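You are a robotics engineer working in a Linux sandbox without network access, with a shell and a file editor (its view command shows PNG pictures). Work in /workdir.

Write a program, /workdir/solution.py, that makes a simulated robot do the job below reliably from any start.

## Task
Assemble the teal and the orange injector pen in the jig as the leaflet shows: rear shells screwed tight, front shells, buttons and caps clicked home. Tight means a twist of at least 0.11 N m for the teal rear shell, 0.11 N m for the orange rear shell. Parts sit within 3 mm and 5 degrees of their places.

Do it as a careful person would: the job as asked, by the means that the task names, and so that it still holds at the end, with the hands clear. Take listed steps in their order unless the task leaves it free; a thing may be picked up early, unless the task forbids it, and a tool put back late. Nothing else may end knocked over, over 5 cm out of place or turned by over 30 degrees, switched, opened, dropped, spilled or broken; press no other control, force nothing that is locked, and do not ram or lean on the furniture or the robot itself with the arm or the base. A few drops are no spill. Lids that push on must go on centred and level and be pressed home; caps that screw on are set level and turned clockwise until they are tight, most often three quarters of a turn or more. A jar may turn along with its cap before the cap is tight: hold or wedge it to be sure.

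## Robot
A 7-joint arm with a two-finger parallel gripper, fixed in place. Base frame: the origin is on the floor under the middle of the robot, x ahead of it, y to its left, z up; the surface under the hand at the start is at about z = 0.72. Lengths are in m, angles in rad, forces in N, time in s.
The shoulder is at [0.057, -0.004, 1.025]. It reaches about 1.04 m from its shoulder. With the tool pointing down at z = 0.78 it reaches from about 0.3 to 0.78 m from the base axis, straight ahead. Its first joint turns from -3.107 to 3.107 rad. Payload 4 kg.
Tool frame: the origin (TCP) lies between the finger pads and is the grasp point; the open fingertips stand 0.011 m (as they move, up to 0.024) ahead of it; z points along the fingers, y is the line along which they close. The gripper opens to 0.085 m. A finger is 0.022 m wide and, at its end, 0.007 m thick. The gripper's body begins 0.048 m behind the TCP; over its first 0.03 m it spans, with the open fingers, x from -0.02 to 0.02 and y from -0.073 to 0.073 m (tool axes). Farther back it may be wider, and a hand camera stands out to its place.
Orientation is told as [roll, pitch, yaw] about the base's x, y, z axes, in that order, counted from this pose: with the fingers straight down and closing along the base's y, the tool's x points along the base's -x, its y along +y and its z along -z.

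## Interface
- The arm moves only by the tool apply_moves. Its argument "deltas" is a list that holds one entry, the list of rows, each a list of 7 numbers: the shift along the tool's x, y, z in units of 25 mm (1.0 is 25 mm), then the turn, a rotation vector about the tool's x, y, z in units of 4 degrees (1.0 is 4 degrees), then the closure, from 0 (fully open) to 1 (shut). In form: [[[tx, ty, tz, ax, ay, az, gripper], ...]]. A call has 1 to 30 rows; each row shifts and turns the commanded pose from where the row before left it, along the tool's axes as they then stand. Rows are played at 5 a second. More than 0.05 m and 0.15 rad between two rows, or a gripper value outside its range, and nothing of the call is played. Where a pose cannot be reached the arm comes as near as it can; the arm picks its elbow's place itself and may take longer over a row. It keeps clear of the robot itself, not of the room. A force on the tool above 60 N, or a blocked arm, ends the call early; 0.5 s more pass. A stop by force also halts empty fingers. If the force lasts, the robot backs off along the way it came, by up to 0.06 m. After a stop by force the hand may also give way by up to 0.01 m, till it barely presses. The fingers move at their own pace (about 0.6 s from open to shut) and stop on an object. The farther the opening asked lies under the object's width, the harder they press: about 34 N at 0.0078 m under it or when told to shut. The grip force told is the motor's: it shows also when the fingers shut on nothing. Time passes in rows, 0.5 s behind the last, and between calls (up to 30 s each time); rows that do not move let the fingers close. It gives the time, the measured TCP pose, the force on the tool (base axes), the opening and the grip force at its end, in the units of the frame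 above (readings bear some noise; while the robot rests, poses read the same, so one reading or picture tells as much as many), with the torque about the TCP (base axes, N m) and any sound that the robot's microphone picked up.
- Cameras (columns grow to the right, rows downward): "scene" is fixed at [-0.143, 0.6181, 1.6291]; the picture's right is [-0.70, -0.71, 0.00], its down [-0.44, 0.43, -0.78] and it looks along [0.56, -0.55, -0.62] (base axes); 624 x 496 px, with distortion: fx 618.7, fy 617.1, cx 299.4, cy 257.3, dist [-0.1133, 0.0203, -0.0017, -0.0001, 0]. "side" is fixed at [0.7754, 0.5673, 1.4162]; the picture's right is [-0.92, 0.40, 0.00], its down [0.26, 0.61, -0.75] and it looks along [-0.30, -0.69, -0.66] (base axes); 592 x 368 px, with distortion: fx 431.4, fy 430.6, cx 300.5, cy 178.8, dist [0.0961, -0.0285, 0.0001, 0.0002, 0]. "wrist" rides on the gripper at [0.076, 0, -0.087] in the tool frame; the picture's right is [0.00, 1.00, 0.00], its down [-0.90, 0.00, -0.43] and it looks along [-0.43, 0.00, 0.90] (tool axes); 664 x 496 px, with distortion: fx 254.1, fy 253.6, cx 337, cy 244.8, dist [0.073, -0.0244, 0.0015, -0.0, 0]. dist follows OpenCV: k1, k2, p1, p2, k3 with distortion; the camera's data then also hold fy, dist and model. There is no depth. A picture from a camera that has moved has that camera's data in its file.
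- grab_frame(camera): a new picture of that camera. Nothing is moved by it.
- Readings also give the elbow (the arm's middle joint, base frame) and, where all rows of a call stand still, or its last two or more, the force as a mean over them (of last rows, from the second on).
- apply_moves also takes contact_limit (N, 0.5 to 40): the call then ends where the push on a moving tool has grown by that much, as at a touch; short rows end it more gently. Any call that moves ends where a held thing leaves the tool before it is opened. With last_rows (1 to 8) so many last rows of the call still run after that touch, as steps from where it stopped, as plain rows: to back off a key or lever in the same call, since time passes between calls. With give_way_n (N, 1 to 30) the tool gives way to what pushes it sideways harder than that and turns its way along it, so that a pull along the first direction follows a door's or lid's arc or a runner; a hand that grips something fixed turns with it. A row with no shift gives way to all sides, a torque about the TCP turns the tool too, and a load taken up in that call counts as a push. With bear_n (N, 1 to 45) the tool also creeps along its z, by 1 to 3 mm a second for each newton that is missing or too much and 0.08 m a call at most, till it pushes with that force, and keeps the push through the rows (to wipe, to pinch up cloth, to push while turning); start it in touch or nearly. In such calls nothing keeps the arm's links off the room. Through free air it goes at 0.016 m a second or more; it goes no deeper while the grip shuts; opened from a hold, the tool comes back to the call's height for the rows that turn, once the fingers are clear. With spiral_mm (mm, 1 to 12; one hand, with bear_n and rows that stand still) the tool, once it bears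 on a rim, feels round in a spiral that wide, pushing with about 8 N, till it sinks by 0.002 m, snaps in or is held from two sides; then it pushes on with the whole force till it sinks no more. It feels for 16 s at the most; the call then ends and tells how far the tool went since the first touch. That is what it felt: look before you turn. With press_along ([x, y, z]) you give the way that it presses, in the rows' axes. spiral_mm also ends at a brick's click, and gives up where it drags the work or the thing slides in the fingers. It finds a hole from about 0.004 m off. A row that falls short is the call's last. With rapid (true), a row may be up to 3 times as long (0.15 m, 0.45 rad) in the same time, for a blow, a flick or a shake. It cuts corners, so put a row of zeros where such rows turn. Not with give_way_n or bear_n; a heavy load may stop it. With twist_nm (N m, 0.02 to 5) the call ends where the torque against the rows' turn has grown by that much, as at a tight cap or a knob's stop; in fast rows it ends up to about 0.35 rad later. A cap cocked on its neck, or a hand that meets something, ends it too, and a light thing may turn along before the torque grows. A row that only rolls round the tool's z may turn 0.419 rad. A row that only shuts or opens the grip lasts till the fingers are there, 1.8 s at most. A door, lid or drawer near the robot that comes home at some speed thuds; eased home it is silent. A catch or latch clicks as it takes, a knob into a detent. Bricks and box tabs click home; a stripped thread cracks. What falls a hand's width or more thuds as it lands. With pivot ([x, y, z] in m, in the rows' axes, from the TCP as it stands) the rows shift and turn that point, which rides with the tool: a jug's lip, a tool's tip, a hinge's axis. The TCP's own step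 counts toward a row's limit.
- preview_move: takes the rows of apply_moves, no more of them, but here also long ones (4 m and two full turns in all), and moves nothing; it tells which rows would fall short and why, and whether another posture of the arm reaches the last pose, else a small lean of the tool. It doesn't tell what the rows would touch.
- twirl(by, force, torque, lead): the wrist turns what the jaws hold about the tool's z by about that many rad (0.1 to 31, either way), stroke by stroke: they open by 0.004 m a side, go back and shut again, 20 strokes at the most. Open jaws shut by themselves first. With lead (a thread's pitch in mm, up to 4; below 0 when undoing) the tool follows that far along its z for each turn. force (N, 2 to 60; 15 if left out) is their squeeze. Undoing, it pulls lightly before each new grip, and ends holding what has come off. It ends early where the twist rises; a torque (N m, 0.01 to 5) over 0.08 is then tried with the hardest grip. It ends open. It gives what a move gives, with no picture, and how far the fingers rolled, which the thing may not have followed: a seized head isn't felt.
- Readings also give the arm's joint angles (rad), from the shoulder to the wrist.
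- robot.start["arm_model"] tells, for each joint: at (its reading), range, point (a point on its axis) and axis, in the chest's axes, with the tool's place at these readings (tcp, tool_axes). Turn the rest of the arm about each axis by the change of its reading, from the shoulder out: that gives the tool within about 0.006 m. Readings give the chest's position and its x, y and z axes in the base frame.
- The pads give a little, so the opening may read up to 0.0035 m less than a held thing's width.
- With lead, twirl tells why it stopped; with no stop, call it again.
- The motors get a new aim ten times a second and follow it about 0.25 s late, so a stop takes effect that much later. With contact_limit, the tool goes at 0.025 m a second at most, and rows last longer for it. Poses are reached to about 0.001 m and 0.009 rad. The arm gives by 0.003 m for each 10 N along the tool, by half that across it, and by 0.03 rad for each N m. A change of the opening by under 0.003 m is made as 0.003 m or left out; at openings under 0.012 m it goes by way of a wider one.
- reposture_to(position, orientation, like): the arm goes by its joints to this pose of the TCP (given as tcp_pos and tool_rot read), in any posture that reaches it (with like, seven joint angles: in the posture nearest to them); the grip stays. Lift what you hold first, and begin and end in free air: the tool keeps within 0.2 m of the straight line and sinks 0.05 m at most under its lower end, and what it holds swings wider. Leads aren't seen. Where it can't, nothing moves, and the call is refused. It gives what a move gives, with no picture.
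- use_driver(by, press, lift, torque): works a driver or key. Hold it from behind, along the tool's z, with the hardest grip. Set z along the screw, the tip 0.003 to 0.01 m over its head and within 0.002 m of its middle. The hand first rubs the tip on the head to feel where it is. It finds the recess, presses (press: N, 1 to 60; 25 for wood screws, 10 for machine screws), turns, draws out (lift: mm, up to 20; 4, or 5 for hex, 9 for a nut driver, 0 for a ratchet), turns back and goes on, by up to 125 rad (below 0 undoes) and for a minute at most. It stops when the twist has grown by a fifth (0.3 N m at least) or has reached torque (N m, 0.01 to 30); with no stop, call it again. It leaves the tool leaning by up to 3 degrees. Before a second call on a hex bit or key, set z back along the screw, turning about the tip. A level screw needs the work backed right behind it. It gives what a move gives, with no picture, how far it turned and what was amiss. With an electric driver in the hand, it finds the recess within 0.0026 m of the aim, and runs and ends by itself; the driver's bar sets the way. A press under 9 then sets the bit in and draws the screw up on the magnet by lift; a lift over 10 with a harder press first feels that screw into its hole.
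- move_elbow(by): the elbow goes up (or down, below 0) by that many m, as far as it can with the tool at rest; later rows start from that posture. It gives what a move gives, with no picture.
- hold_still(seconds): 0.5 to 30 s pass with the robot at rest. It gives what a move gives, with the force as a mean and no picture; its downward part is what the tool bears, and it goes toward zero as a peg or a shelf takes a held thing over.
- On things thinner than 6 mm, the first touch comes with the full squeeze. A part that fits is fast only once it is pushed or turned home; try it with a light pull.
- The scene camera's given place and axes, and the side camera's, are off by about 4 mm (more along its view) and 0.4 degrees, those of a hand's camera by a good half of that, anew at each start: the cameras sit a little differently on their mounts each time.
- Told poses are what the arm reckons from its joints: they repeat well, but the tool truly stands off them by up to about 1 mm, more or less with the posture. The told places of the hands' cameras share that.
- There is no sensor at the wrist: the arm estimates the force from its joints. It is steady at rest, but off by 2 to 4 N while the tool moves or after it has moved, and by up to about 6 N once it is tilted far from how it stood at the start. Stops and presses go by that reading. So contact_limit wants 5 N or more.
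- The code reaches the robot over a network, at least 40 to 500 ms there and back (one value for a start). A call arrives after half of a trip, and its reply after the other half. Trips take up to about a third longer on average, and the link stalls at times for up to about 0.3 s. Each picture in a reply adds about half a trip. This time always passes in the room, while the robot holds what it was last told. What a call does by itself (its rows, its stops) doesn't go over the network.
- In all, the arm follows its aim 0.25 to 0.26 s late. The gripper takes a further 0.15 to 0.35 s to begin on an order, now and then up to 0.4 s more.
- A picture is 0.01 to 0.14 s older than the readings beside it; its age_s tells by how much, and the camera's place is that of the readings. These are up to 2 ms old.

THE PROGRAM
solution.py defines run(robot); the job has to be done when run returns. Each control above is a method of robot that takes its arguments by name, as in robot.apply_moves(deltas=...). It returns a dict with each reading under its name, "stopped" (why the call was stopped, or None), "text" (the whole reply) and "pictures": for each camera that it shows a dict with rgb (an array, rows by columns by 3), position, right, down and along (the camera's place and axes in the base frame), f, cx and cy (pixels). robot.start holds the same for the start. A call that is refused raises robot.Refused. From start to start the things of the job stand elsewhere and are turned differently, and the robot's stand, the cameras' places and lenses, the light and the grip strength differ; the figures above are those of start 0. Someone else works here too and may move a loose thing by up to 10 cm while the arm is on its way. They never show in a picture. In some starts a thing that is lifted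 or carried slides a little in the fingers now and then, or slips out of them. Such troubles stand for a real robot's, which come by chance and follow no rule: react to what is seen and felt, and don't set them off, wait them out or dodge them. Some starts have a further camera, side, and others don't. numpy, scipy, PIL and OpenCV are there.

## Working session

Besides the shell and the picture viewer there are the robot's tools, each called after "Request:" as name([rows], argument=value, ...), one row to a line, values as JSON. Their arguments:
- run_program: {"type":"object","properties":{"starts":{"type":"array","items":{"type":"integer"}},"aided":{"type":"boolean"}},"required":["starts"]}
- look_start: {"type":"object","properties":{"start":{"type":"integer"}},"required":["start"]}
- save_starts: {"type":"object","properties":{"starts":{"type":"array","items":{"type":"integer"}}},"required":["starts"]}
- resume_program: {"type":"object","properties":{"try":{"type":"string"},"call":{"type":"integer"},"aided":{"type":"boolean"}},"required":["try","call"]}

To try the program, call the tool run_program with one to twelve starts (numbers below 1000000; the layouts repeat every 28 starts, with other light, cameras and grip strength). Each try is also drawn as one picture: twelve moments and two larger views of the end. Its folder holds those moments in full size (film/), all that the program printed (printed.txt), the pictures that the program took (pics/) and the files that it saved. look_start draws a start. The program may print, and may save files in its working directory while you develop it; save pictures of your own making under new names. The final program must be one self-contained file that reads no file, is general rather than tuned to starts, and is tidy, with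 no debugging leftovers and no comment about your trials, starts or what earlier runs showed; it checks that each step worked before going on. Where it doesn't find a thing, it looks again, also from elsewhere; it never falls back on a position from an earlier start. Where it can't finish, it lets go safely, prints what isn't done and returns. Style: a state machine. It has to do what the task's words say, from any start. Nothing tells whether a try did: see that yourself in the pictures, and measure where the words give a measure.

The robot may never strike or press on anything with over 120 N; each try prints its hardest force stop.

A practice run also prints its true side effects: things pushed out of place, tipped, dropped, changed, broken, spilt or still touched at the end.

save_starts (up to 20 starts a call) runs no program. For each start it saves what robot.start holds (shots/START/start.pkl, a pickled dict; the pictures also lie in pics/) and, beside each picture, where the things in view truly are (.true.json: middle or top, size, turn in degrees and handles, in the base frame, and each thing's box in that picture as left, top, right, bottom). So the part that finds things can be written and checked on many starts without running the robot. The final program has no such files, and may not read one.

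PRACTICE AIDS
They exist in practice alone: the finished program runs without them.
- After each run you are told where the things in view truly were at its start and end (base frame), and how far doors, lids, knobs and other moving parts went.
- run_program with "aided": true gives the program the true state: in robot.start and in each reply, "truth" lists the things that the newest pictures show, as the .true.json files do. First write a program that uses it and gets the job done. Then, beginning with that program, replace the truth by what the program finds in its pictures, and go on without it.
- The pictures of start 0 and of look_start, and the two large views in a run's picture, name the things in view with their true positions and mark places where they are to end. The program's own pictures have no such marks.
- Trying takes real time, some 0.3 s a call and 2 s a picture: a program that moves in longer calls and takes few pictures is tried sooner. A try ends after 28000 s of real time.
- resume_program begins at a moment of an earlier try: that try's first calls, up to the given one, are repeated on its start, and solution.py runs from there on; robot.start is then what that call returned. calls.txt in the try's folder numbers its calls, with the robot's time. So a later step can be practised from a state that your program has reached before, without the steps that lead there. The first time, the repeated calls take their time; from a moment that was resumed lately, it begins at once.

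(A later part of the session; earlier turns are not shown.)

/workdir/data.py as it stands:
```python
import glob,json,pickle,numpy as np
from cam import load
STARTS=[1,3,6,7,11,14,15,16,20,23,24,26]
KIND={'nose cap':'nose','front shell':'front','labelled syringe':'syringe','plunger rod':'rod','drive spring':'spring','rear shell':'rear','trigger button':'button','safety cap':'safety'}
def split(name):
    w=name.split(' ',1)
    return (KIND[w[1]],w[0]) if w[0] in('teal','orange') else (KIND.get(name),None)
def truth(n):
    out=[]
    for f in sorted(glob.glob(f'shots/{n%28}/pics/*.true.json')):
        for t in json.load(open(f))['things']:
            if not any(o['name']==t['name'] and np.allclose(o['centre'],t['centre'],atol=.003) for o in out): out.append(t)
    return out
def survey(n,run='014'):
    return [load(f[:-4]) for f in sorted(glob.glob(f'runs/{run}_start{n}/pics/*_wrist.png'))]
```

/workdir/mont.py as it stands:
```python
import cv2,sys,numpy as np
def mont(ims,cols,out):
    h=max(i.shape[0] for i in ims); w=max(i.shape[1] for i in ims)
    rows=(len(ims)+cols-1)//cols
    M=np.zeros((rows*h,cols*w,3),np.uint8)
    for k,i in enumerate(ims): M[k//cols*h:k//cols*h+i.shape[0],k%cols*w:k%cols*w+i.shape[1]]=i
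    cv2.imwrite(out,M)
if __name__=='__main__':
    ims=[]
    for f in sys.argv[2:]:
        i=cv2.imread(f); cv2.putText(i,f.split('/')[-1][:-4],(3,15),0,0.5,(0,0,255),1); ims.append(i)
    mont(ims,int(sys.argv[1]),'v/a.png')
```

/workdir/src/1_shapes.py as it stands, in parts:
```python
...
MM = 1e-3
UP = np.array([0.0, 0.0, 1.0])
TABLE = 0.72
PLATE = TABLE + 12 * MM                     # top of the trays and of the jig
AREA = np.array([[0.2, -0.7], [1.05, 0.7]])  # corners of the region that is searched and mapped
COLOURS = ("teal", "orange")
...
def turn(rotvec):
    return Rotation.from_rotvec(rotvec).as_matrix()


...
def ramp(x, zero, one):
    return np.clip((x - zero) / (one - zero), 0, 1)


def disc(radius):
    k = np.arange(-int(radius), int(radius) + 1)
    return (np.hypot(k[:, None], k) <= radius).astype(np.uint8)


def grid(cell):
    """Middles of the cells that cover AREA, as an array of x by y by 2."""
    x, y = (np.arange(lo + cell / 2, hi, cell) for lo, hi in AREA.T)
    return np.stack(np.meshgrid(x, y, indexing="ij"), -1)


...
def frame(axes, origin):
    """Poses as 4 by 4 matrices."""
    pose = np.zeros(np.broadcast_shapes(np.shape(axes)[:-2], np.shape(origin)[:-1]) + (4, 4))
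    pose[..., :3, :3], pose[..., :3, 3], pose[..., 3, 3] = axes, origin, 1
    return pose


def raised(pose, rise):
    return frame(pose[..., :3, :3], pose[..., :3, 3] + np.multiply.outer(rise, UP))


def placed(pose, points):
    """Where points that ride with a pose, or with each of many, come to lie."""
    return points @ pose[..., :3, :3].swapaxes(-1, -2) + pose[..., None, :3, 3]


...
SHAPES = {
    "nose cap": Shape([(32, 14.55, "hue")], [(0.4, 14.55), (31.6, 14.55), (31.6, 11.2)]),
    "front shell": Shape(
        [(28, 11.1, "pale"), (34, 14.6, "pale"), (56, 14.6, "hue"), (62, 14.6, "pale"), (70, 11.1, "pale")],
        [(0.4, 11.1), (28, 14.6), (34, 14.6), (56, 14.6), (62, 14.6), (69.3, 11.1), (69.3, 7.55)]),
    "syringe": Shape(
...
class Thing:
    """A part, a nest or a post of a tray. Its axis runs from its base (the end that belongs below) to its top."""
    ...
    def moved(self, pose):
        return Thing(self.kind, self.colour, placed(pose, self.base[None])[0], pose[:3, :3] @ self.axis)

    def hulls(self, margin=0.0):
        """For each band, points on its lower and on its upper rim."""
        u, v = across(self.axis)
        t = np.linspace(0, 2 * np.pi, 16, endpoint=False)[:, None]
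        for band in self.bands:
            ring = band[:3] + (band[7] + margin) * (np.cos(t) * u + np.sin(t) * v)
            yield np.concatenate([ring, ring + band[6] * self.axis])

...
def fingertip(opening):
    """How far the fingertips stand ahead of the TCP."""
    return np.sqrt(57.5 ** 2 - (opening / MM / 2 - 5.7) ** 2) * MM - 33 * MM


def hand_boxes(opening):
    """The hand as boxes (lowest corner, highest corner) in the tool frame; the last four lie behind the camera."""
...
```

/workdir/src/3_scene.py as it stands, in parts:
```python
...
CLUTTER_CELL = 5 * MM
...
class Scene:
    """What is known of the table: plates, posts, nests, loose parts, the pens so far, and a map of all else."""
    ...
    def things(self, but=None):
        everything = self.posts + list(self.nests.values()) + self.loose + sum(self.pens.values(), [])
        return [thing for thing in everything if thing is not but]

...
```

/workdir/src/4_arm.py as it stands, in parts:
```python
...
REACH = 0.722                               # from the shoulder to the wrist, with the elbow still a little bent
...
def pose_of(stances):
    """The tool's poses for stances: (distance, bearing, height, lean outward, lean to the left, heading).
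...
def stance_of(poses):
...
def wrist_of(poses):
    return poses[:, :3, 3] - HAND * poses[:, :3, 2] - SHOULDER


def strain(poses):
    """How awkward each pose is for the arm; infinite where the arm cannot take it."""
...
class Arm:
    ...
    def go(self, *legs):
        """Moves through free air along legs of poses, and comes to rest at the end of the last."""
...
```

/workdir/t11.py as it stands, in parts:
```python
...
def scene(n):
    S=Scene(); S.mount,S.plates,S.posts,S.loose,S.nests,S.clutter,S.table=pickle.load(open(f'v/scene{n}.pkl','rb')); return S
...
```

```bash
cd /workdir && for n in 1 2 3; do grep -v '^$' runs/015_start$n/printed.txt | cut -c1-300; echo; done
```

```text
[ 0.63 -0.24  0.97  0.69  0.13  1.01] err [-0.3 -0.5 -0.6] [-0.2 -0.   0.1] j [-0.703, 0.396, -0.426, 1.944, -0.211, 0.161, 1.326] F [-1.2  0.8 -0.6] strain [3.7] span 0.421 
[0.66 0.46 0.97 0.96 0.43 0.54] err [-0.2 -0.5  0.1] [-0.1 -0.  -0.1] j [-0.489, 0.85, -1.122, 2.059, -0.255, -0.304, 1.194] F [-1.  -1.5  0.1] strain [9.8] span 0.383 
[ 0.4  -0.05  0.95 -0.    0.    1.69] err [-0.3  0.2 -0.4] [-0.2 -0.   0.3] j [-0.588, 0.255, -0.637, 1.957, 0.182, 0.983, 1.506] F [-0.2  2.3  0.8] strain [0.4] span 0.415 
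[ 0.69  0.25  0.95  0.   -0.   -2.11] err [ 0.1  0.3 -0.1] [ 0.   0.2 -0.1] j [0.368, 0.857, 0.241, 0.852, -0.18, 1.45, -2.042] F [-0.4  1.8 -1.6] strain [0.7] span 0.672 
[ 0.39 -0.28  0.95  0.    0.   -0.66] err [-0.8 -0.   0.4] [ 0.  -0.1  0.2] j [-0.218, 0.178, 0.133, 2.004, -0.028, 0.963, -0.574] F [0.1 1.9 1.7] strain [0.1] span 0.408 
[ 0.53  0.18  0.95 -0.   -0.    1.31] err [0.1 0.3 0.2] [ 0.1  0.1 -0.1] j [-0.105, 0.518, -0.463, 1.552, 0.244, 1.131, 1.077] F [-1.6  0.   1.3] strain [0.3] span 0.527 
   elbow 33.6 err [-0.1  0.1  0.1] [-0.   0.1  0.1] j [0.007, 0.49, -0.281, 1.557, 0.143, 1.115, 1.164] F [-0.5  0.2  0.7] strain [0.3] span 0.527 
[ 0.48 -0.31  0.97  0.66 -0.56  2.05] err [-0.3  0.1 -0.2] [ 0.1  0.2 -0.1] j [0.405, 0.255, 0.272, 2.302, 1.368, 0.728, 0.442] F [-3.4  0.9 -1. ] strain [5.2] span 0.316 
[ 0.41  0.25  0.95 -0.29  0.2  -1.4 ] err [-0.3  0.1 -0.2] [-0.1  0.1 -0. ] j [0.391, 0.436, 0.342, 1.709, -0.279, 1.358, -1.1] F [ 0.  -0.8  2. ] strain [1.1] span 0.492 
[0.45 0.43 0.95 0.33 0.13 0.02] err [0.2 0.1 0.4] [-0.2  0.1  0.2] j [0.353, 0.124, -0.033, 2.145, -0.253, 0.564, 0.253] F [ 0.  -1.4  0.9] strain [0.8] span 0.364 
[ 0.48  0.11  0.97 -0.36  0.99 -0.68] err [ 0.3 -0.   0.1] [ 0.  -0.3  0. ] j [-0.248, 0.845, 0.173, 1.351, -0.744, 1.857, -0.01] F [1.1 2.2 1.5] strain [3.8] span 0.578 
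[0.46 0.43 0.95 0.09 0.34 1.43] err [ 0.7  0.4 -0.6] [-0.2 -0.   0.1] j [-0.023, 0.333, -0.328, 1.878, -0.304, 0.927, 1.758] F [ 2.   1.4 -0.4] strain [1.1] span 0.44 
[ 0.62  0.03  0.95 -0.    0.    1.94] err [ 0.4  0.1 -0.1] [-0.1  0.  -0.2] j [-0.035, 0.668, -0.119, 1.22, 0.075, 1.257, 1.89] F [0.7 0.6 1. ] strain [0.6] span 0.605 
   elbow 58.2 err [ 0.7  0.1 -0.3] [-0.2  0.  -0.2] j [-0.033, 0.667, -0.119, 1.222, 0.075, 1.255, 1.888] F [0.6 0.6 1. ] strain [0.6] span 0.605 
[ 0.56 -0.45  0.95  0.02 -0.35 -0.54] err [-0.1 -0.2  0.1] [-0.2 -0.2  0.2] j [0.154, 0.66, 0.777, 1.47, -0.106, 1.136, -0.447] F [-1.4  3.3  0. ] strain [0.8] span 0.554 
[ 0.69  0.23  0.95  0.06  0.34 -2.25] err [-0.3  0.9  0.3] [-0.2 -0.1 -0.1] j [0.342, 0.885, 0.66, 0.965, -0.84, 1.522, -1.794] F [-0.2  0.1  1.1] strain [1.5] span 0.656 
[ 0.55 -0.03  0.97 -0.27 -0.83 -1.26] err [-0.7  0.6 -0.3] [ 0.1 -0.1  0.1] j [0.752, 0.99, 0.927, 1.166, 0.077, 1.581, -1.292] F [ 0.5  0.6 -1.2] strain [3.1] span 0.621 
[ 0.45  0.17  0.95  0.32  0.14 -1.7 ] err [0.3 0.6 0.2] [ 0.   0.1 -0.3] j [0.792, 0.143, 0.838, 2.168, -0.515, 0.646, -1.127] F [-0.1 -0.4  0. ] strain [1.2] span 0.364 
[ 0.42  0.45  0.97 -0.65 -0.27  1.37] err [0.1 0.4 0.6] [0.1 0.1 0.1] j [0.672, 0.714, 0.084, 1.309, 0.106, 1.803, 1.21] F [-1.4  1.3 -1.7] strain [2.3] span 0.587 
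[ 0.46 -0.05  0.95  0.   -0.   -0.37] err [0.1 0.  0.3] [-0.2  0.1  0. ] j [0.468, 0.367, 0.703, 1.82, -0.265, 1.052, -0.084] F [-0.5  2.   1.6] strain [0.] span 0.464 
   elbow 86.1 err [ 0.1 -0.2  0.2] [-0.2  0.1 -0.1] j [0.284, 0.333, 0.449, 1.815, -0.161, 1.03, -0.194] F [0.4 0.7 1.6] strain [0.] span 0.464 
[0.58 0.43 0.97 0.66 0.25 1.95] err [ 0.5  0.4 -0.1] [-0.2 -0.1  0.2] j [-0.243, 0.377, -0.696, 2.047, -0.305, 0.161, 2.323] F [-0.9  0.   1.2] strain [4.2] span 0.389 
[ 0.44  0.08  0.95  0.   -0.    1.11] err [-0.9  0.7 -0.3] [ 0.   0.3 -0.4] j [0.119, 0.271, 0.042, 1.874, -0.019, 0.995, 1.134] F [-0.1  2.1  0.6] strain [0.2] span 0.444 
[ 0.49 -0.23  0.97  0.14 -0.69  0.92] err [0.2 0.4 0.7] [ 0.  -0.1  0. ] j [0.428, 0.475, 0.337, 1.78, 0.607, 1.117, 0.239] F [-0.7  1.3 -1.7] strain [2.2] span 0.472 
[ 0.49  0.34  0.97  0.47 -0.73 -1.97] err [-0.2 -0.4  0.1] [ 0.1  0.1 -0.1] j [1.682, 0.599, 1.044, 2.039, 0.56, 0.705, -2.813] F [-2.  -2.1 -2. ] strain [3.4] span 0.402 
[ 0.55 -0.48  0.97 -0.23  1.03 -1.75] err [0.3 0.4 0.1] [-0.   0.1 -0.1] j [-0.862, 0.972, 0.232, 1.065, -0.895, 1.937, -1.112] F [-0.5 -0.6  0.5] strain [4.2] span 0.637 
[ 0.57 -0.05  0.97 -0.39 -0.58 -0.9 ] err [ 0.4 -0.3 -0.4] [-0.1 -0.   0.3] j [0.33, 0.937, 0.349, 0.873, 0.246, 1.829, -1.004] F [ 0.4 -0.3 -0.2] strain [2.2] span 0.668 
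   elbow 112.2 err [ 0.4 -0.2 -0.5] [ 0.1 -0.1  0.3] j [0.33, 0.937, 0.349, 0.874, 0.246, 1.829, -1.005] F [ 0.4 -0.4 -0.3] strain [2.2] span 0.668 
[ 0.5   0.39  0.97  0.04 -0.87  1.22] err [-0.8  0.2 -0.4] [0.1 0.1 0.1] j [0.813, 0.66, -0.185, 1.564, 0.82, 1.532, 0.326] F [-0.8  1.4 -0.5] strain [3.] span 0.526 
[0.57 0.15 0.95 0.   0.   2.61] err [-0.6  0.3 -0.6] [-0.2  0.1 -0.1] j [-0.208, 0.66, -0.667, 1.382, 0.407, 1.237, 2.276] F [ 0.9 -1.  -0.2] strain [1.] span 0.566 

[ 0.63  0.16  0.97 -0.06 -0.87 -1.91] err [-0.2  0.1 -0.9] [ 0.  -0.2  0.1] j [0.85, 1.018, 0.764, 0.976, 0.211, 1.524, -2.094] F [0.4 1.6 1.6] strain [3.4] span 0.655 
[ 0.69  0.24  0.95 -0.   -0.   -2.08] err [-0.5  0.2  0.6] [-0.  -0.1 -0.3] j [0.422, 0.876, 0.443, 0.848, -0.34, 1.471, -1.927] F [ 0.1 -1.   0.8] strain [0.6] span 0.674 
[ 0.63 -0.3   0.95  0.04 -0.35  0.75] err [-0.9 -0.2  0.3] [ 0.1 -0.   0.1] j [-0.105, 0.707, 0.093, 1.201, 0.304, 1.258, 0.52] F [2.1 0.8 0.2] strain [0.9] span 0.611 
[ 0.5   0.35  0.95 -0.   -0.    1.09] err [-0.  -0.6 -0.4] [-0.1 -0.   0.1] j [0.15, 0.44, -0.353, 1.649, 0.169, 1.08, 0.888] F [ 1.7 -0.3 -0.4] strain [0.2] span 0.503 
[ 0.41  0.25  0.97  0.27  0.83 -0.72] err [-0.  -0.5  0.9] [ 0.3 -0.1  0.1] j [-0.527, 0.379, -0.154, 2.11, -0.853, 1.166, 0.469] F [ 0.9  0.4 -0.9] strain [2.9] span 0.374 
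[ 0.52  0.47  0.95 -0.   -0.   -2.58] err [-0.1  0.6  0.1] [ 0.1 -0.1  0.2] j [0.922, 0.506, 0.609, 1.588, -0.311, 1.143, -2.36] F [ 0.4 -0.5  0. ] strain [1.] span 0.526 
   elbow 32.0 err [-0. -0.  0.] [ 0.1 -0.2  0.1] j [0.803, 0.48, 0.424, 1.583, -0.213, 1.121, -2.445] F [-0.2 -0.3  0.5] strain [1.] span 0.526 
[ 0.63 -0.33  0.95 -0.29 -0.2   0.19] err [0.4 0.3 0.3] [ 0.  -0.2  0.1] j [-0.25, 0.976, 0.059, 0.66, 0.143, 1.803, 0.164] F [0.8 1.5 0.3] strain [1.1] span 0.696 
[ 0.64 -0.42  0.95 -0.06 -0.34  1.46] err [ 0.4 -0.2 -0.4] [-0.1 -0.2 -0.1] j [-0.344, 0.801, -0.133, 1.025, 0.429, 1.457, 1.213] F [1.8 1.5 0.9] strain [1.1] span 0.642 
[ 0.66 -0.24  0.97  0.88  0.57 -2.32] err [ 0.3 -0.4  0. ] [ 0.2 -0.1  0.2] j [-0.956, 0.623, -0.456, 1.946, -1.658, 0.571, -0.428] F [ 0.2 -1.  -1.3] strain [8.7] span 0.42 
[ 0.46  0.39  0.95 -0.    0.   -2.33] err [ 1.1 -0.4 -0.6] [ 0.1 -0.2 -0. ] j [0.681, 0.333, 0.316, 1.794, -0.12, 1.03, -2.26] F [ 0.7 -0.4  0.1] strain [0.8] span 0.47 
[ 0.62 -0.36  0.95  0.   -0.    2.57] err [-0.5  1.4  0.2] [-0.  -0.1 -0.4] j [-0.661, 0.737, -0.543, 1.189, 0.368, 1.309, 2.361] F [ 0.8  0.4 -0.6] strain [1.] span 0.608 
[ 0.66  0.24  0.97  0.38 -0.78 -0.35] err [ 0.3  0.3 -0.7] [-0.   0.1 -0.1] j [0.857, 0.744, 0.342, 1.41, 0.747, 1.068, -1.114] F [ 0.7  0.3 -0.4] strain [2.8] span 0.566 
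   elbow 63.6 err [ 0.2  0.3 -0.7] [ 0.   0.1 -0.2] j [0.857, 0.744, 0.34, 1.41, 0.747, 1.068, -1.112] F [ 0.8  0.3 -0.5] strain [2.8] span 0.566 
[ 0.49 -0.49  0.95  0.    0.   -1.03] err [ 0.1 -0.2  0.1] [ 0.   0.2 -0.1] j [-0.279, 0.405, 0.393, 1.696, -0.171, 1.07, -0.799] F [ 1.5  0.3 -0.3] strain [0.2] span 0.496 
[ 0.51  0.23  0.95 -0.   -0.   -1.3 ] err [-0.9 -0.2  0.1] [0.  0.  0.2] j [0.382, 0.435, 0.178, 1.627, -0.084, 1.087, -1.257] F [0.8 0.1 0.1] strain [0.3] span 0.512 
[ 0.4  -0.48  0.95 -0.33 -0.1   1.66] err [-0.3  0.6  0.6] [-0.1 -0.1 -0.1] j [-0.628, 0.463, -0.223, 1.663, 0.182, 1.372, 1.525] F [2.4 1.  0.4] strain [1.2] span 0.5 
[ 0.52  0.27  0.97  0.59  0.38 -1.56] err [ 1.1 -0.1 -1.1] [ 0.  -0.2  0.1] j [-0.248, 0.225, -0.236, 2.169, -1.096, 0.534, -0.349] F [-0.4 -0.6 -0.7] strain [3.2] span 0.354 
[ 0.57  0.36  0.95 -0.   -0.    1.54] err [-0.2 -0.1  0.2] [ 0.   0.  -0.1] j [0.096, 0.614, -0.51, 1.405, 0.305, 1.203, 1.255] F [0.6 0.3 0.3] strain [0.4] span 0.562 
[ 0.56  0.17  0.95 -0.05  0.35 -2.06] err [ 0.9 -0.4 -0.6] [-0.3 -0.1  0.2] j [0.152, 0.618, 0.297, 1.391, -0.504, 1.344, -1.63] F [ 1.   1.2 -0.7] strain [1.4] span 0.57 
   elbow 94.2 err [ 0.8 -0.2 -0.4] [-0.3 -0.   0.1] j [0.152, 0.618, 0.297, 1.391, -0.504, 1.344, -1.63] F [ 0.9  1.2 -0.5] strain [1.4] span 0.57 
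[ 0.5   0.31  0.95  0.13  0.33 -0.23] err [-0.6  0.3 -0.4] [ 0.   0.3 -0. ] j [-0.033, 0.37, -0.19, 1.806, -0.346, 0.922, 0.14] F [ 0.9  0.9 -0.5] strain [0.8] span 0.463 
[ 0.44 -0.49  0.95 -0.   -0.    1.76] err [-0.4 -0.6  0.1] [0.1 0.4 0.2] j [-0.709, 0.311, -0.178, 1.824, 0.058, 1.014, 1.772] F [2.1 0.9 0.3] strain [0.5] span 0.456 
[ 0.54  0.36  0.97  0.73  0.75 -1.5 ] err [-0.3  0.7  0.3] [-0.4  0.  -0.1] j [-0.469, 0.517, -0.412, 2.145, -1.433, 0.799, 0.215] F [ 0.3 -1.5 -0.5] strain [6.6] span 0.359 
[ 0.45  0.11  0.95  0.05 -0.35  1.71] err [ 0.8 -0.6  0.7] [-0.2  0.3 -0.2] j [0.15, 0.34, -0.316, 1.869, 0.508, 1.075, 1.096] F [ 0.9  1.  -0.6] strain [1.2] span 0.444 
[0.41 0.11 0.97 0.37 0.79 0.6 ] err [-0.6  0.   0.4] [-0.1  0.2  0. ] j [-0.771, 0.34, -0.213, 2.183, -0.904, 1.094, 1.895] F [ 0.4  0.3 -0.5] strain [2.9] span 0.352 
[ 0.47 -0.18  0.95  0.34 -0.07 -1.84] err [-0.7  0.3  0.5] [ 0.1 -0.  -0. ] j [0.44, 0.159, 0.67, 2.136, -0.073, 0.536, -1.761] F [ 0.3  0.7 -0.1] strain [1.3] span 0.373 
   elbow 122.6 err [-0.2  0.2  0.3] [ 0.1 -0.1 -0. ] j [0.44, 0.157, 0.67, 2.136, -0.073, 0.536, -1.759] F [ 0.3  0.6 -0.4] strain [1.3] span 0.373 
[ 0.66  0.32  0.97  1.04  0.15 -2.29] err [-0.   0.8  0.3] [ 0.   0.1 -0.2] j [-0.37, 0.668, -0.902, 2.161, -0.368, -0.59, -1.651] F [-0.4 -0.6 -1.2] strain [10.6] span 0.352 
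[ 0.66  0.19  0.97  0.26 -1.02  0.78] err [ 0.9 -0.6  0.3] [ 0.1  0.1 -0. ] j [1.15, 1.168, 1.213, 1.237, 0.009, 1.133, 0.569] F [-0.1  0.8 -0.1] strain [3.9] span 0.607 

[ 0.41 -0.31  0.97  0.54 -0.68 -2.18] err [-0.8 -0.2  0.1] [ 0.2 -0.1  0.3] j [1.398, 0.574, 1.457, 2.367, 0.597, 0.45, -3.058] F [0.5 1.2 0.9] strain [3.5] span 0.304 
[ 0.68 -0.49  0.95 -0.    0.    1.26] err [ 0.3  0.1 -0.3] [-0.1 -0.1  0. ] j [-0.59, 0.852, -0.129, 0.862, 0.101, 1.431, 1.258] F [ 0.1  0.3 -0.4] strain [0.2] span 0.669 
[ 0.57  0.05  0.95 -0.    0.   -0.29] err [ 0.3 -0.4 -0.6] [-0.1  0.3  0. ] j [0.096, 0.553, 0.073, 1.419, -0.038, 1.168, -0.267] F [ 0.  -0.7  1.1] strain [0.] span 0.563 
[ 0.69 -0.13  0.95  0.    0.   -2.34] err [-0.   0.1 -1.1] [ 0.2 -0.1  0. ] j [0.058, 0.895, 0.569, 0.836, -0.435, 1.497, -2.121] F [1.2 0.2 0.4] strain [0.8] span 0.676 
[ 0.46 -0.33  0.95 -0.   -0.   -1.02] err [ 0.1 -0.2 -0.4] [ 0.3 -0.2 -0.2] j [-0.106, 0.328, 0.375, 1.808, -0.145, 1.03, -0.815] F [1.2 0.8 0.6] strain [0.2] span 0.465 
[ 0.41  0.45  0.95  0.35 -0.02  1.88] err [-0.6  0.1 -0.4] [ 0.1 -0.2  0. ] j [0.155, 0.038, -0.431, 2.243, 0.162, 0.525, 1.621] F [ 1.1 -0.3  0.7] strain [1.3] span 0.329 
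   elbow 37.5 err [-0.6  0.1 -0.4] [ 0.1 -0.2  0. ] j [0.155, 0.038, -0.431, 2.243, 0.162, 0.525, 1.62] F [ 1.1 -0.5  0.8] strain [1.3] span 0.329 
[ 0.59 -0.49  0.95 -0.18  0.3   1.82] err [-0.9  0.2  0.1] [-0.1  0.2  0.1] j [-0.71, 0.794, -0.037, 1.033, -0.236, 1.553, 2.047] F [-0.1 -0.6 -0.1] strain [1.3] span 0.64 
[ 0.7   0.47  0.95 -0.    0.    0.58] err [-0.1 -0.3  0. ] [ 0.1 -0.  -0.1] j [0.552, 0.916, 0.136, 0.724, -0.11, 1.506, 0.59] F [0.  0.  1.4] strain [0.3] span 0.689 
[ 0.61 -0.42  0.95 -0.    0.    0.52] err [-0.  -0.2  0.2] [-0.2 -0.1  0.1] j [-0.269, 0.661, 0.374, 1.258, -0.234, 1.264, 0.738] F [0.9 1.3 0.2] strain [0.] span 0.6 
[ 0.66 -0.1   0.97  0.37 -0.6   1.44] err [ 0.2 -0.2  0. ] [0.  0.3 0. ] j [0.452, 0.648, 0.396, 1.473, 0.55, 0.906, 0.873] F [0.2 0.8 0.4] strain [2.3] span 0.552 
[ 0.4   0.18  0.97 -0.64 -0.29  1.99] err [ 0.4 -0.8 -0.1] [-0.1  0.   0.1] j [0.344, 0.648, -0.021, 1.429, 0.173, 1.745, 1.77] F [ 1.2 -0.8 -0.1] strain [2.6] span 0.56 
[ 0.63 -0.17  0.95 -0.19  0.3  -0.87] err [-0.1 -0.3  0.8] [-0.2  0.1 -0.1] j [-0.093, 0.934, 0.651, 0.855, -0.707, 1.768, -0.48] F [ 0.  -0.1  0.5] strain [0.9] span 0.673 
   elbow 62.4 err [-0.2 -0.4  0.4] [-0.2  0.1 -0.1] j [-0.23, 0.892, 0.257, 0.843, -0.435, 1.682, -0.613] F [ 1.4 -0.2  0. ] strain [0.9] span 0.673 
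[ 0.55  0.    0.97  0.21  0.84 -2.36] err [-0.5 -0.1  0.3] [0.1 0.  0.1] j [-0.298, 0.634, 0.293, 1.628, -0.997, 1.424, -1.363] F [ 0.3 -1.4 -1.1] strain [3.7] span 0.513 
[ 0.47 -0.22  0.95 -0.   -0.    2.05] err [-0.7  0.5 -0.2] [-0.1  0.2 -0.3] j [-0.461, 0.372, -0.281, 1.744, 0.112, 1.042, 1.981] F [ 1.1 -0.3  1.1] strain [0.6] span 0.478 
[0.66 0.02 0.97 0.01 0.7  1.42] err [0.2 0.4 1.2] [0.3 0.  0.2] j [-0.445, 0.922, -0.36, 0.941, -0.401, 1.478, 1.71] F [-1.2 -1.1  1.1] strain [2.3] span 0.654 
[ 0.38  0.2   0.95  0.   -0.    1.42] err [-0.5 -0.1  0.6] [-0.2  0.1  0. ] j [-0.051, 0.176, -0.321, 2.016, 0.066, 0.955, 1.311] F [ 2.1 -0.2  0.3] strain [0.3] span 0.401 
[ 0.61  0.47  0.97  0.36 -0.79 -0.66] err [-0.8 -0.4  0.2] [-0.1  0.2 -0.1] j [1.248, 0.709, 0.483, 1.534, 0.672, 1.04, -1.436] F [0.6 0.5 1.4] strain [2.9] span 0.538 
[ 0.4   0.24  0.95  0.    0.   -2.39] err [-0.2 -0.3  0.1] [ 0.1  0.3 -0. ] j [0.866, 0.227, 0.71, 1.99, -0.171, 0.988, -2.222] F [1.2 0.3 1.5] strain [0.9] span 0.415 
   elbow 88.0 err [-0.4 -0.3  0.3] [ 0.1  0.3 -0.1] j [0.866, 0.227, 0.71, 1.99, -0.171, 0.988, -2.22] F [1.3 0.1 1.7] strain [0.9] span 0.415 
[ 0.5  -0.38  0.97 -0.36 -0.99  2.5 ] err [0.5 0.2 0.1] [-0.1  0.3 -0. ] j [0.003, 0.874, -0.038, 1.271, 0.721, 1.813, 1.943] F [1.9 0.5 0.8] strain [4.7] span 0.594 
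[ 0.66  0.41  0.97  0.87  0.04 -0.33] err [ 0.  -0.8 -0.7] [-0.1 -0.3 -0. ] j [0.515, 0.405, 0.105, 2.035, 0.344, -0.173, -0.724] F [ 1.3 -1.2  0.3] strain [7.6] span 0.396 
[ 0.66  0.42  0.95  0.   -0.    2.16] err [0.5 0.2 0.5] [ 0.   0.1 -0.3] j [0.124, 0.955, -0.929, 0.941, 0.71, 1.517, 1.754] F [-0.1  0.2  1.2] strain [0.7] span 0.653 
[ 0.66  0.33  0.97  0.16  1.04 -2.1 ] err [-0.5 -0.6 -0.2] [-0.1 -0.1 -0.2] j [-0.295, 0.988, -0.464, 1.126, -0.665, 1.36, -1.546] F [ 0.2 -1.6 -0.9] strain [4.4] span 0.621 
[ 0.44 -0.24  0.95 -0.    0.   -1.81] err [-0.3 -0.   0.2] [0. 0. 0.] j [-0.309, 0.293, -0.044, 1.845, 0.014, 1.005, -1.792] F [0.9 0.7 1.8] strain [0.5] span 0.452 
[0.41 0.29 0.95 0.3  0.18 2.43] err [0.2 0.8 1. ] [-0.2 -0.1  0.1] j [-1.03, 0.335, -1.419, 2.197, 0.288, 0.592, 2.176] F [-0.3 -1.1  1.3] strain [1.7] span 0.34 
   elbow 129.9 err [0.  0.8 0.9] [-0.2 -0.1  0.1] j [-0.901, 0.19, -1.162, 2.199, -0.047, 0.574, 2.527] F [-0.3  0.   1.3] strain [1.7] span 0.34 
[ 0.67 -0.32  0.95 -0.   -0.   -1.86] err [0.3 0.8 0. ] [-0.1  0.  -0. ] j [-0.176, 0.831, 0.433, 0.939, -0.319, 1.429, -1.649] F [0.7 1.2 1.8] strain [0.5] span 0.66 
[ 0.44  0.36  0.95 -0.    0.   -0.83] err [-0.1  0.7  0.4] [ 0.  0. -0.] j [0.403, 0.276, -0.007, 1.868, 0.003, 0.998, -0.881] F [ 1.4 -0.1  0. ] strain [0.1] span 0.446 
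```

```bash
cd /workdir
cat > src/5_plan.py <<'EOF'


# ---------------------------------------------------------------- planning

MARGINS = (2, 4, 8, 14)                     # mm of room at the sides of the hand, from the least to plenty
CROWDING = np.array([0, 2.5, 1.0, 0.5])     # what it costs to lack each of them
CRUISE = PLATE + 88 * MM                    # above any standing part, even one that has been moved
SPINS = frame(turn(np.multiply.outer(np.arange(24) * np.pi / 12, UP)), np.zeros(3))


@lru_cache(None)
def hand_points(closed, opened):
    """Points on the surface of the hand, with the fingers anywhere between two openings."""
    both = np.array([hand_boxes(closed), hand_boxes(opened)])
    points = []
    for low, high in zip(both[:, :, 0].min(0), both[:, :, 1].max(0)):
        gap = 3.5 * MM if high[2] > -12 * MM else 9 * MM
        ticks = [np.linspace(a, b, int((b - a) / gap) + 2) for a, b in zip(low, high)]
        block = np.stack(np.meshgrid(*ticks), -1).reshape(-1, 3)
        points.append(block[((block == low) | (block == high)).any(1)])
    return np.concatenate(points)


@lru_cache(None)
def grasps(kind):
    """The ways to hold a part: the tool's poses in the part's frame, the widths, and the costs upright and lying."""
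    shape, found = SHAPES[kind], []
    along = np.arange(0.25 * MM, shape.length, 0.5 * MM)
    radii = shape.radii[np.searchsorted(shape.tops, along)]
    skin = Thing(kind, None, np.zeros(3), UP).skin(3 * MM)
    skin, tip = skin[skin[:, 1] >= 0], fingertip(2 * shape.radius)
    for tilt, side, depth, height in product(np.radians([0, 10, 20, 30, 40, 50, 60, 90, 130]), (1, -1),
                                             np.array([3.5, 5.5, 8, 11, 15]) * MM, np.linspace(0, shape.length, 28)):
        axis = np.array([side * np.sin(tilt), 0, -np.cos(tilt)])
        normal = np.array([side * np.cos(tilt), 0, np.sin(tilt)])
        base = np.array([np.sign(normal[0]) * 11 * MM, 0, tip]) - depth * normal - height * axis
        x, _, z = (base + along[:, None] * axis).T
        inset = np.minimum.reduce([11 * MM - abs(x), tip - z, z - tip + 37.5 * MM])
        radius = radii[inset > 0].max(initial=0)
        touch = (inset > 0) & (radii > radius - 0.1 * MM)
        if inset[touch].max(initial=0) < 2.2 * MM or (tilt == 0 and side < 0):
            continue
        part = frame(np.c_[np.cross((0, 1, 0), axis), (0, 1, 0), axis], base)
        boxes = hand_boxes(2 * radius) + np.array([(-2.5, 0.2, -2.5), (2.5, 0, 2.5)]) * MM
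        boxes, points = boxes[boxes[:, 1, 1] > 0], placed(part, skin)[:, None]
        if ((points > boxes[:, 0]) & (points < boxes[:, 1])).all(-1).any():
            continue
        contact = 0.5 * MM * touch.sum()
        cost = 6 * ramp(inset[touch].max(), 11 * MM, 2 * MM) + 2 * ramp(contact, 24 * MM, 0)
        lever = abs(along[touch].mean() - shape.length / 2) / contact
        found.append((np.linalg.inv(part), 2 * radius, cost, cost + lever))
    return [np.array(column) for column in zip(*found)]


@dataclass
class Spot:
    """Where the hand takes or leaves a part: its pose, its opening, and how far above its place the part is let go."""
    pose: np.ndarray
    opening: float
    drop: float


@dataclass
class Move:
    part: Thing
    goal: Thing
    width: float
    pick: Spot
    place: Spot


class Relief:
    """The height of everything on the table, widened by each of the MARGINS."""

    def __init__(self, scene, but=None):
        clutter = np.kron(scene.clutter, np.ones((round(CLUTTER_CELL / MM),) * 2, np.float32))
        corners = np.array([(1, 1), (1, -1), (-1, -1), (-1, 1)])
        patches = [(PLATE, plate.place(corners * plate.half)) for plate in scene.plates]
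        patches += [(hull[:, 2].max() + 0.5 * MM, hull[:, :2]) for thing in scene.things(but) for hull in thing.hulls()]
        layers = [np.zeros_like(clutter)]
        for z, points in sorted(patches, key=lambda patch: patch[0]):
            cv2.fillConvexPoly(layers[0], cv2.convexHull(np.int32((points - AREA[0])[:, ::-1] / MM)), float(z))
        layers[0] = np.maximum(layers[0], clutter)
        for widening in np.diff(np.r_[0, MARGINS]):
            layers.append(cv2.dilate(layers[-1], disc(widening)))
        self.heights = np.stack(layers[1:], -1)
        self.vacant = cv2.distanceTransform(np.uint8((layers[0] < TABLE + MM) & cv2.resize(
            np.uint8(scene.table), clutter.shape[::-1], interpolation=cv2.INTER_NEAREST)), cv2.DIST_L2, 5) * MM

    def rise(self, poses, points, floor=TABLE):
        """How far each pose has to rise till the points that ride with it are clear, for each margin."""
        at = placed(poses, points)
        i, j = np.moveaxis(np.int32((at[..., :2] - AREA[0]) / MM).clip(0, np.array(self.vacant.shape) - 1), -1, 0)
        return (np.maximum(self.heights[i, j], floor) - at[..., 2:]).max(1) + 1.5 * MM

    def overhead(self, poses, points):
        """How far each pose has to rise to pass well over everything."""
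        return (self.rise(poses, points, CRUISE)[:, 2] + 9 * MM).clip(0)

    def route(self, start, end, points):
        """Legs that lead from one pose up, across, and down to the end, or as near to it from above as is clear."""
        a, b = stance_of(np.array([start, end]))
        t = np.linspace(0, 1, 2 + int(max(np.linalg.norm(end[:3, 3] - start[:3, 3]) / 0.01, abs(b - a)[3:].max() / 0.08)))
        for bow in (0, 0.05, 0.1, 0.2):
            stances = a + t[:, None] * (b - a)
            stances[:, 0] -= bow * np.sin(np.pi * t)
            poses = pose_of(stances)
            least = stances[:, 2] + self.overhead(poses, points)
            wrist = wrist_of(poses)
            most = stances[:, 2] - wrist[:, 2] + np.sqrt(((REACH + 3 * MM) ** 2 - (wrist[:, :2] ** 2).sum(1)).clip(0))
            if (least < most).all():
                break
        stances[:, 2] = np.maximum(np.minimum(least.max(), most), least)
        poses = pose_of(stances)
        return poses[0], poses[1:], raised(end, least[-1] - b[2])

    def best_spot(self, poses, width, load, slack):
        """The best of the poses for a hand that closes to a width, and its cost; load is the held part's skin."""
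        best = np.inf, None
        for room, extra in ((12 * MM, 0.0), (7 * MM, 1.5)):
            points = hand_points(width, width + room)
            fitting = poses[self.rise(poses, points[points[:, 2] > 21 * MM])[:, 0] <= slack]
            if not len(fitting) or best[0] < extra + strain(fitting).min():
                continue
            rise = self.rise(fitting, points)
            drop = rise[:, 0].clip(0)
            hover = raised(fitting, self.overhead(fitting, np.r_[points, load]))
            cost = (extra + np.maximum(strain(fitting), strain(hover)) + (rise > drop[:, None]) @ CROWDING
                    + 1.5 * ramp(rise[:, 0], -4 * MM, 0) + np.where(drop > 0, 2 + drop / (4 * MM), 0))
            cost[drop > slack] = np.inf
            i = cost.argmin()
            if cost[i] < best[0]:
                best = cost[i], Spot(raised(fitting[i], drop[i]), width + room, drop[i])
        return best

    def plan(self, part, goal, slack):
        """The best way to take a part and to bring it to a goal, or None."""
        tools, widths, upright, lying = grasps(part.kind)
        own = upright if min(abs(part.axis[2]), abs(goal.axis[2])) > 0.9 else lying
        poses = np.array([part.pose, goal.pose])[:, None, None] @ SPINS @ tools[:, None]
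        strains = strain(poses.reshape(-1, 4, 4)).reshape(poses.shape[:3])
        bounds = own + strains.min(2).sum(0)
        skin = Thing(part.kind, None, np.zeros(3), UP).skin(6 * MM)
        least, move = np.inf, None
        for i in np.argsort(bounds):
            if bounds[i] >= least:
                break
            load = placed(np.linalg.inv(tools[i]), skin)
            picks, places = (p[np.isfinite(s)] for p, s in zip(poses[:, i], strains[:, i]))
            taking, pick = self.best_spot(picks, widths[i], load, 0.0)
            if own[i] + taking + strains[1, i].min() < least:
                leaving, place = self.best_spot(places, widths[i], load, slack)
                if own[i] + taking + leaving < least:
                    least, move = own[i] + taking + leaving, Move(part, goal, widths[i], pick, place)
        return move

    def free_place(self, near):
        """A place on the table with room around it, in easy reach, not far from a point."""
        xy = grid(5 * MM)
        merit = (np.minimum(self.vacant[2::5, 2::5], 0.08) - 0.03 * np.linalg.norm(xy - near[:2], axis=-1)
                 - (abs(np.linalg.norm(xy, axis=-1) - 0.53) - 0.08).clip(0))
        return np.r_[xy[np.unravel_index(merit.argmax(), merit.shape)], TABLE]
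EOF
cat > tp.py <<'EOF'
from dev import *
import pickle
SEAT=dict(zip(list(SHAPES)[:8],np.array([0,4,7,71,104,72,142,143])*MM)); SL=dict(zip(SEAT,np.array([6,12,30,8,10,8,2,4])*MM))
for k in SEAT: t0=time.time(); g=grasps(k); print(k,len(g[0]),round(time.time()-t0,1))
def desc(m):
    if m is None: return None
    held=m.part.moved(np.linalg.inv(m.pick.pose)); a,b=stance_of(np.array([m.pick.pose,m.place.pose]))
    return f"tilt {np.degrees(np.arctan2(held.axis[0],-held.axis[2])):4.0f} base {(held.base*1e3).round(0)} w {m.width*1e3:.1f} room {(m.pick.opening-m.width)*1e3:.0f} {(m.place.opening-m.width)*1e3:.0f} drop {m.place.drop*1e3:.1f} pick {a.round(2)} place {b.round(2)}"
for n in map(int,sys.argv[1:]):
    S=Scene(); S.mount,S.plates,S.posts,S.loose,S.nests,S.clutter,S.table=pickle.load(open(f'v/scene{n}.pkl','rb')); S.clutter[:]=TABLE
    print('start',n)
    for k in SEAT:
        for c in COLOURS:
            ps=[p for p in S.loose if p.kind==k and p.colour in(c,None)]
            goal=Thing(k,c,S.nests[c].base+SEAT[k]*UP,UP)
            if ps:
                t0=time.time(); R=Relief(S,ps[0]); t1=time.time(); m=R.plan(ps[0],goal,SL[k]); print(f'{c[:1]} {k[:7]:8s}',desc(m),round(t1-t0,1),round(time.time()-t1,1)); S.loose.remove(ps[0])
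            if k=='rear shell': goal.base-=6*MM*UP
            S.pens[c].append(goal)
EOF
python3 tp.py 3 7
```

```text
nose cap 2307 0.4
front shell 1788 0.5
syringe 1302 0.4
plunger rod 1600 0.3
spring 2322 0.3
rear shell 2083 0.6
trigger button 2218 0.3
safety cap 2251 0.4
start 3
t nose ca  tilt    0 base [ 0. -0. 44.] w 29.1 room 12 12 drop 0.0 pick [ 0.68  0.31  0.78 -0.    0.   -0.  ] place [ 0.68  0.13  0.78 -0.    0.   -0.  ] 0.1 3.7
o nose ca  tilt    0 base [ 0.  0. 44.] w 29.1 room 12 12 drop 0.0 pick [ 0.66 -0.15  0.78 -0.    0.   -0.  ] place [ 0.68 -0.    0.78 -0.    0.   -0.  ] 0.0 0.7
t front s  tilt   10 base [-11.  -0.  60.] w 29.2 room 12 12 drop 0.0 pick [ 0.79  0.41  0.79  0.17 -0.   -0.  ] place [ 0.68  0.13  0.8   0.17 -0.   -0.  ] 0.0 0.3
o front s  tilt    0 base [ 0.  0. 60.] w 29.2 room 12 12 drop 0.0 pick [ 0.74 -0.31  0.79 -0.    0.   -0.  ] place [ 0.68 -0.    0.8  -0.    0.   -0.  ] 0.0 0.4
t syringe  tilt    0 base [ 0. -0. 94.] w 20.6 room 12 12 drop 0.0 pick [ 0.59  0.18  0.81 -0.    0.   -0.  ] place [ 0.68  0.13  0.83 -0.    0.   -0.  ] 0.0 0.6
o syringe  tilt   10 base [-12.   0.  94.] w 20.6 room 12 12 drop 0.0 pick [ 0.8  -0.15  0.83  0.17 -0.   -0.  ] place [ 0.67 -0.    0.83  0.17 -0.   -0.  ] 0.0 0.9
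t plunger  tilt   10 base [-11.  -0.  62.] w 10.2 room 12 12 drop 0.0 pick [ 0.76 -0.38  0.78  0.17 -0.   -0.  ] place [ 0.68  0.13  0.87  0.17 -0.   -0.  ] 0.0 0.2
o plunger  tilt    0 base [ 0. -0. 61.] w 10.2 room 12 12 drop 0.0 pick [ 0.58  0.1   0.78 -0.    0.   -0.26] place [ 0.68 -0.    0.86 -0.    0.   -0.  ] 0.0 0.1
t spring   tilt    0 base [ 0. -0. 32.] w 14.6 room 12 12 drop 0.0 pick [ 0.68  0.57  0.75 -0.    0.   -0.  ] place [ 0.68  0.13  0.87 -0.    0.    0.26] 0.0 7.4
o spring   None 0.0 0.6
t rear sh  tilt   20 base [-14.  -0.  48.] w 29.1 room 12 12 drop 0.0 pick [ 0.84  0.37  0.78  0.35 -0.   -0.  ] place [ 0.68  0.13  0.85  0.35 -0.   -0.  ] 0.0 1.0
o rear sh  tilt   10 base [-9.  0. 49.] w 29.1 room 12 12 drop 0.0 pick [ 0.8  -0.29  0.78  0.17 -0.05 -0.26] place [ 0.68 -0.    0.85  0.17 -0.   -0.  ] 0.0 2.5
t trigger  tilt    0 base [ 6.  0. 34.] w 21.0 room 12 12 drop 0.0 pick [ 0.74  0.46  0.77 -0.    0.   -0.26] place [ 0.68  0.13  0.91 -0.    0.    0.53] 0.0 2.8
o trigger  tilt    0 base [-4.  0. 34.] w 21.0 room 12 12 drop 0.0 pick [ 0.68 -0.33  0.77 -0.    0.   -0.  ] place [ 0.68  0.    0.91 -0.    0.    0.52] 0.0 5.3
t safety   tilt    0 base [-0. -0. 31.] w 29.4 room 12 12 drop 0.0 pick [ 0.74  0.28  0.76 -0.    0.   -0.  ] place [ 0.68  0.13  0.91 -0.    0.    0.26] 0.0 1.6
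o safety   tilt    0 base [ 0.  0. 31.] w 29.4 room 12 12 drop 0.0 pick [ 0.72 -0.14  0.76 -0.    0.   -0.  ] place [ 0.68 -0.    0.91 -0.    0.    0.52] 0.0 1.1
start 7
t nose ca  tilt    0 base [ 0. -0. 44.] w 29.1 room 12 12 drop 0.0 pick [ 0.56  0.29  0.78 -0.    0.   -0.  ] place [ 0.73  0.06  0.78 -0.    0.   -1.31] 0.0 1.9
o nose ca  tilt    0 base [ 0.  0. 44.] w 29.1 room 12 12 drop 0.0 pick [ 0.65 -0.28  0.78 -0.    0.   -0.  ] place [ 0.73 -0.07  0.78 -0.    0.    1.05] 0.0 1.1
t front s  tilt    0 base [ 0.  0. 60.] w 29.2 room 12 12 drop 0.0 pick [ 0.69  0.38  0.79 -0.    0.   -0.26] place [ 0.73  0.06  0.8  -0.    0.    1.57] 0.0 0.6
o front s  tilt   10 base [-11.  -0.  60.] w 29.2 room 12 12 drop 0.0 pick [ 0.75 -0.4   0.79  0.17  0.   -0.  ] place [ 0.73 -0.07  0.8   0.09  0.15  1.05] 0.0 1.0
t syringe  tilt    0 base [ 0. -0. 94.] w 20.6 room 12 12 drop 0.0 pick [ 0.64  0.06  0.81 -0.    0.   -0.  ] place [ 0.73  0.06  0.83 -0.    0.   -1.31] 0.0 1.1
o syringe  tilt    0 base [ 0.  0. 94.] w 20.6 room 12 12 drop 0.0 pick [ 0.73  0.01  0.83 -0.    0.   -1.31] place [ 0.73 -0.07  0.83 -0.    0.   -0.  ] 0.0 0.8
t plunger  tilt    0 base [ 0.  0. 61.] w 10.2 room 12 12 drop 0.0 pick [ 0.61 -0.09  0.78 -0.    0.   -0.  ] place [ 0.73  0.06  0.86 -0.    0.   -0.  ] 0.0 0.1
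o plunger  tilt   10 base [-11.  -0.  62.] w 10.2 room 12 12 drop 0.0 pick [ 0.78 -0.05  0.78  0.17 -0.   -0.  ] place [ 0.73 -0.07  0.87  0.17 -0.   -0.  ] 0.0 0.1
t spring   tilt    0 base [-0.  0. 32.] w 14.6 room 12 12 drop 0.0 pick [ 0.65 -0.1   0.75 -0.    0.   -0.26] place [ 0.73  0.06  0.87 -0.    0.   -0.52] 0.0 11.3
o spring   tilt    0 base [ 3. -0. 52.] w 14.6 room 12 12 drop 0.0 pick [ 0.7   0.22  0.78 -0.    0.    1.58] place [ 0.72 -0.07  0.89 -0.    0.    0.53] 0.0 6.5
t rear sh  tilt    0 base [ 0.  0. 61.] w 29.1 room 12 12 drop 0.0 pick [ 0.73  0.32  0.79 -0.    0.   -0.  ] place [ 0.73  0.06  0.87 -0.    0.    0.79] 0.0 2.3
o rear sh  tilt   10 base [-9.  0. 49.] w 29.1 room 12 12 drop 0.0 pick [ 0.81 -0.37  0.78  0.17 -0.   -0.  ] place [ 0.73 -0.07  0.85  0.17 -0.   -0.  ] 0.0 1.9
t trigger  tilt    0 base [ 6.  0. 34.] w 21.0 room 12 12 drop 0.0 pick [ 0.65  0.48  0.77 -0.    0.   -1.32] place [ 0.72  0.06  0.91 -0.    0.   -0.  ] 0.0 6.4
o trigger  tilt    0 base [ 6. -0. 34.] w 21.0 room 12 12 drop 0.0 pick [ 0.69 -0.44  0.77 -0.    0.    0.  ] place [ 0.72 -0.07  0.91 -0.    0.   -0.  ] 0.0 4.1
t safety   tilt    0 base [ 0.  0. 31.] w 29.4 room 12 12 drop 0.0 pick [ 0.61  0.23  0.76 -0.    0.   -0.  ] place [ 0.73  0.06  0.91 -0.    0.    0.26] 0.0 1.7
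o safety   tilt    0 base [ 0. -0. 31.] w 29.4 room 12 12 drop 0.0 pick [ 0.71 -0.25  0.76 -0.    0.   -0.  ] place [ 0.73 -0.07  0.91 -0.    0.   -0.26] 0.0 1.6
```

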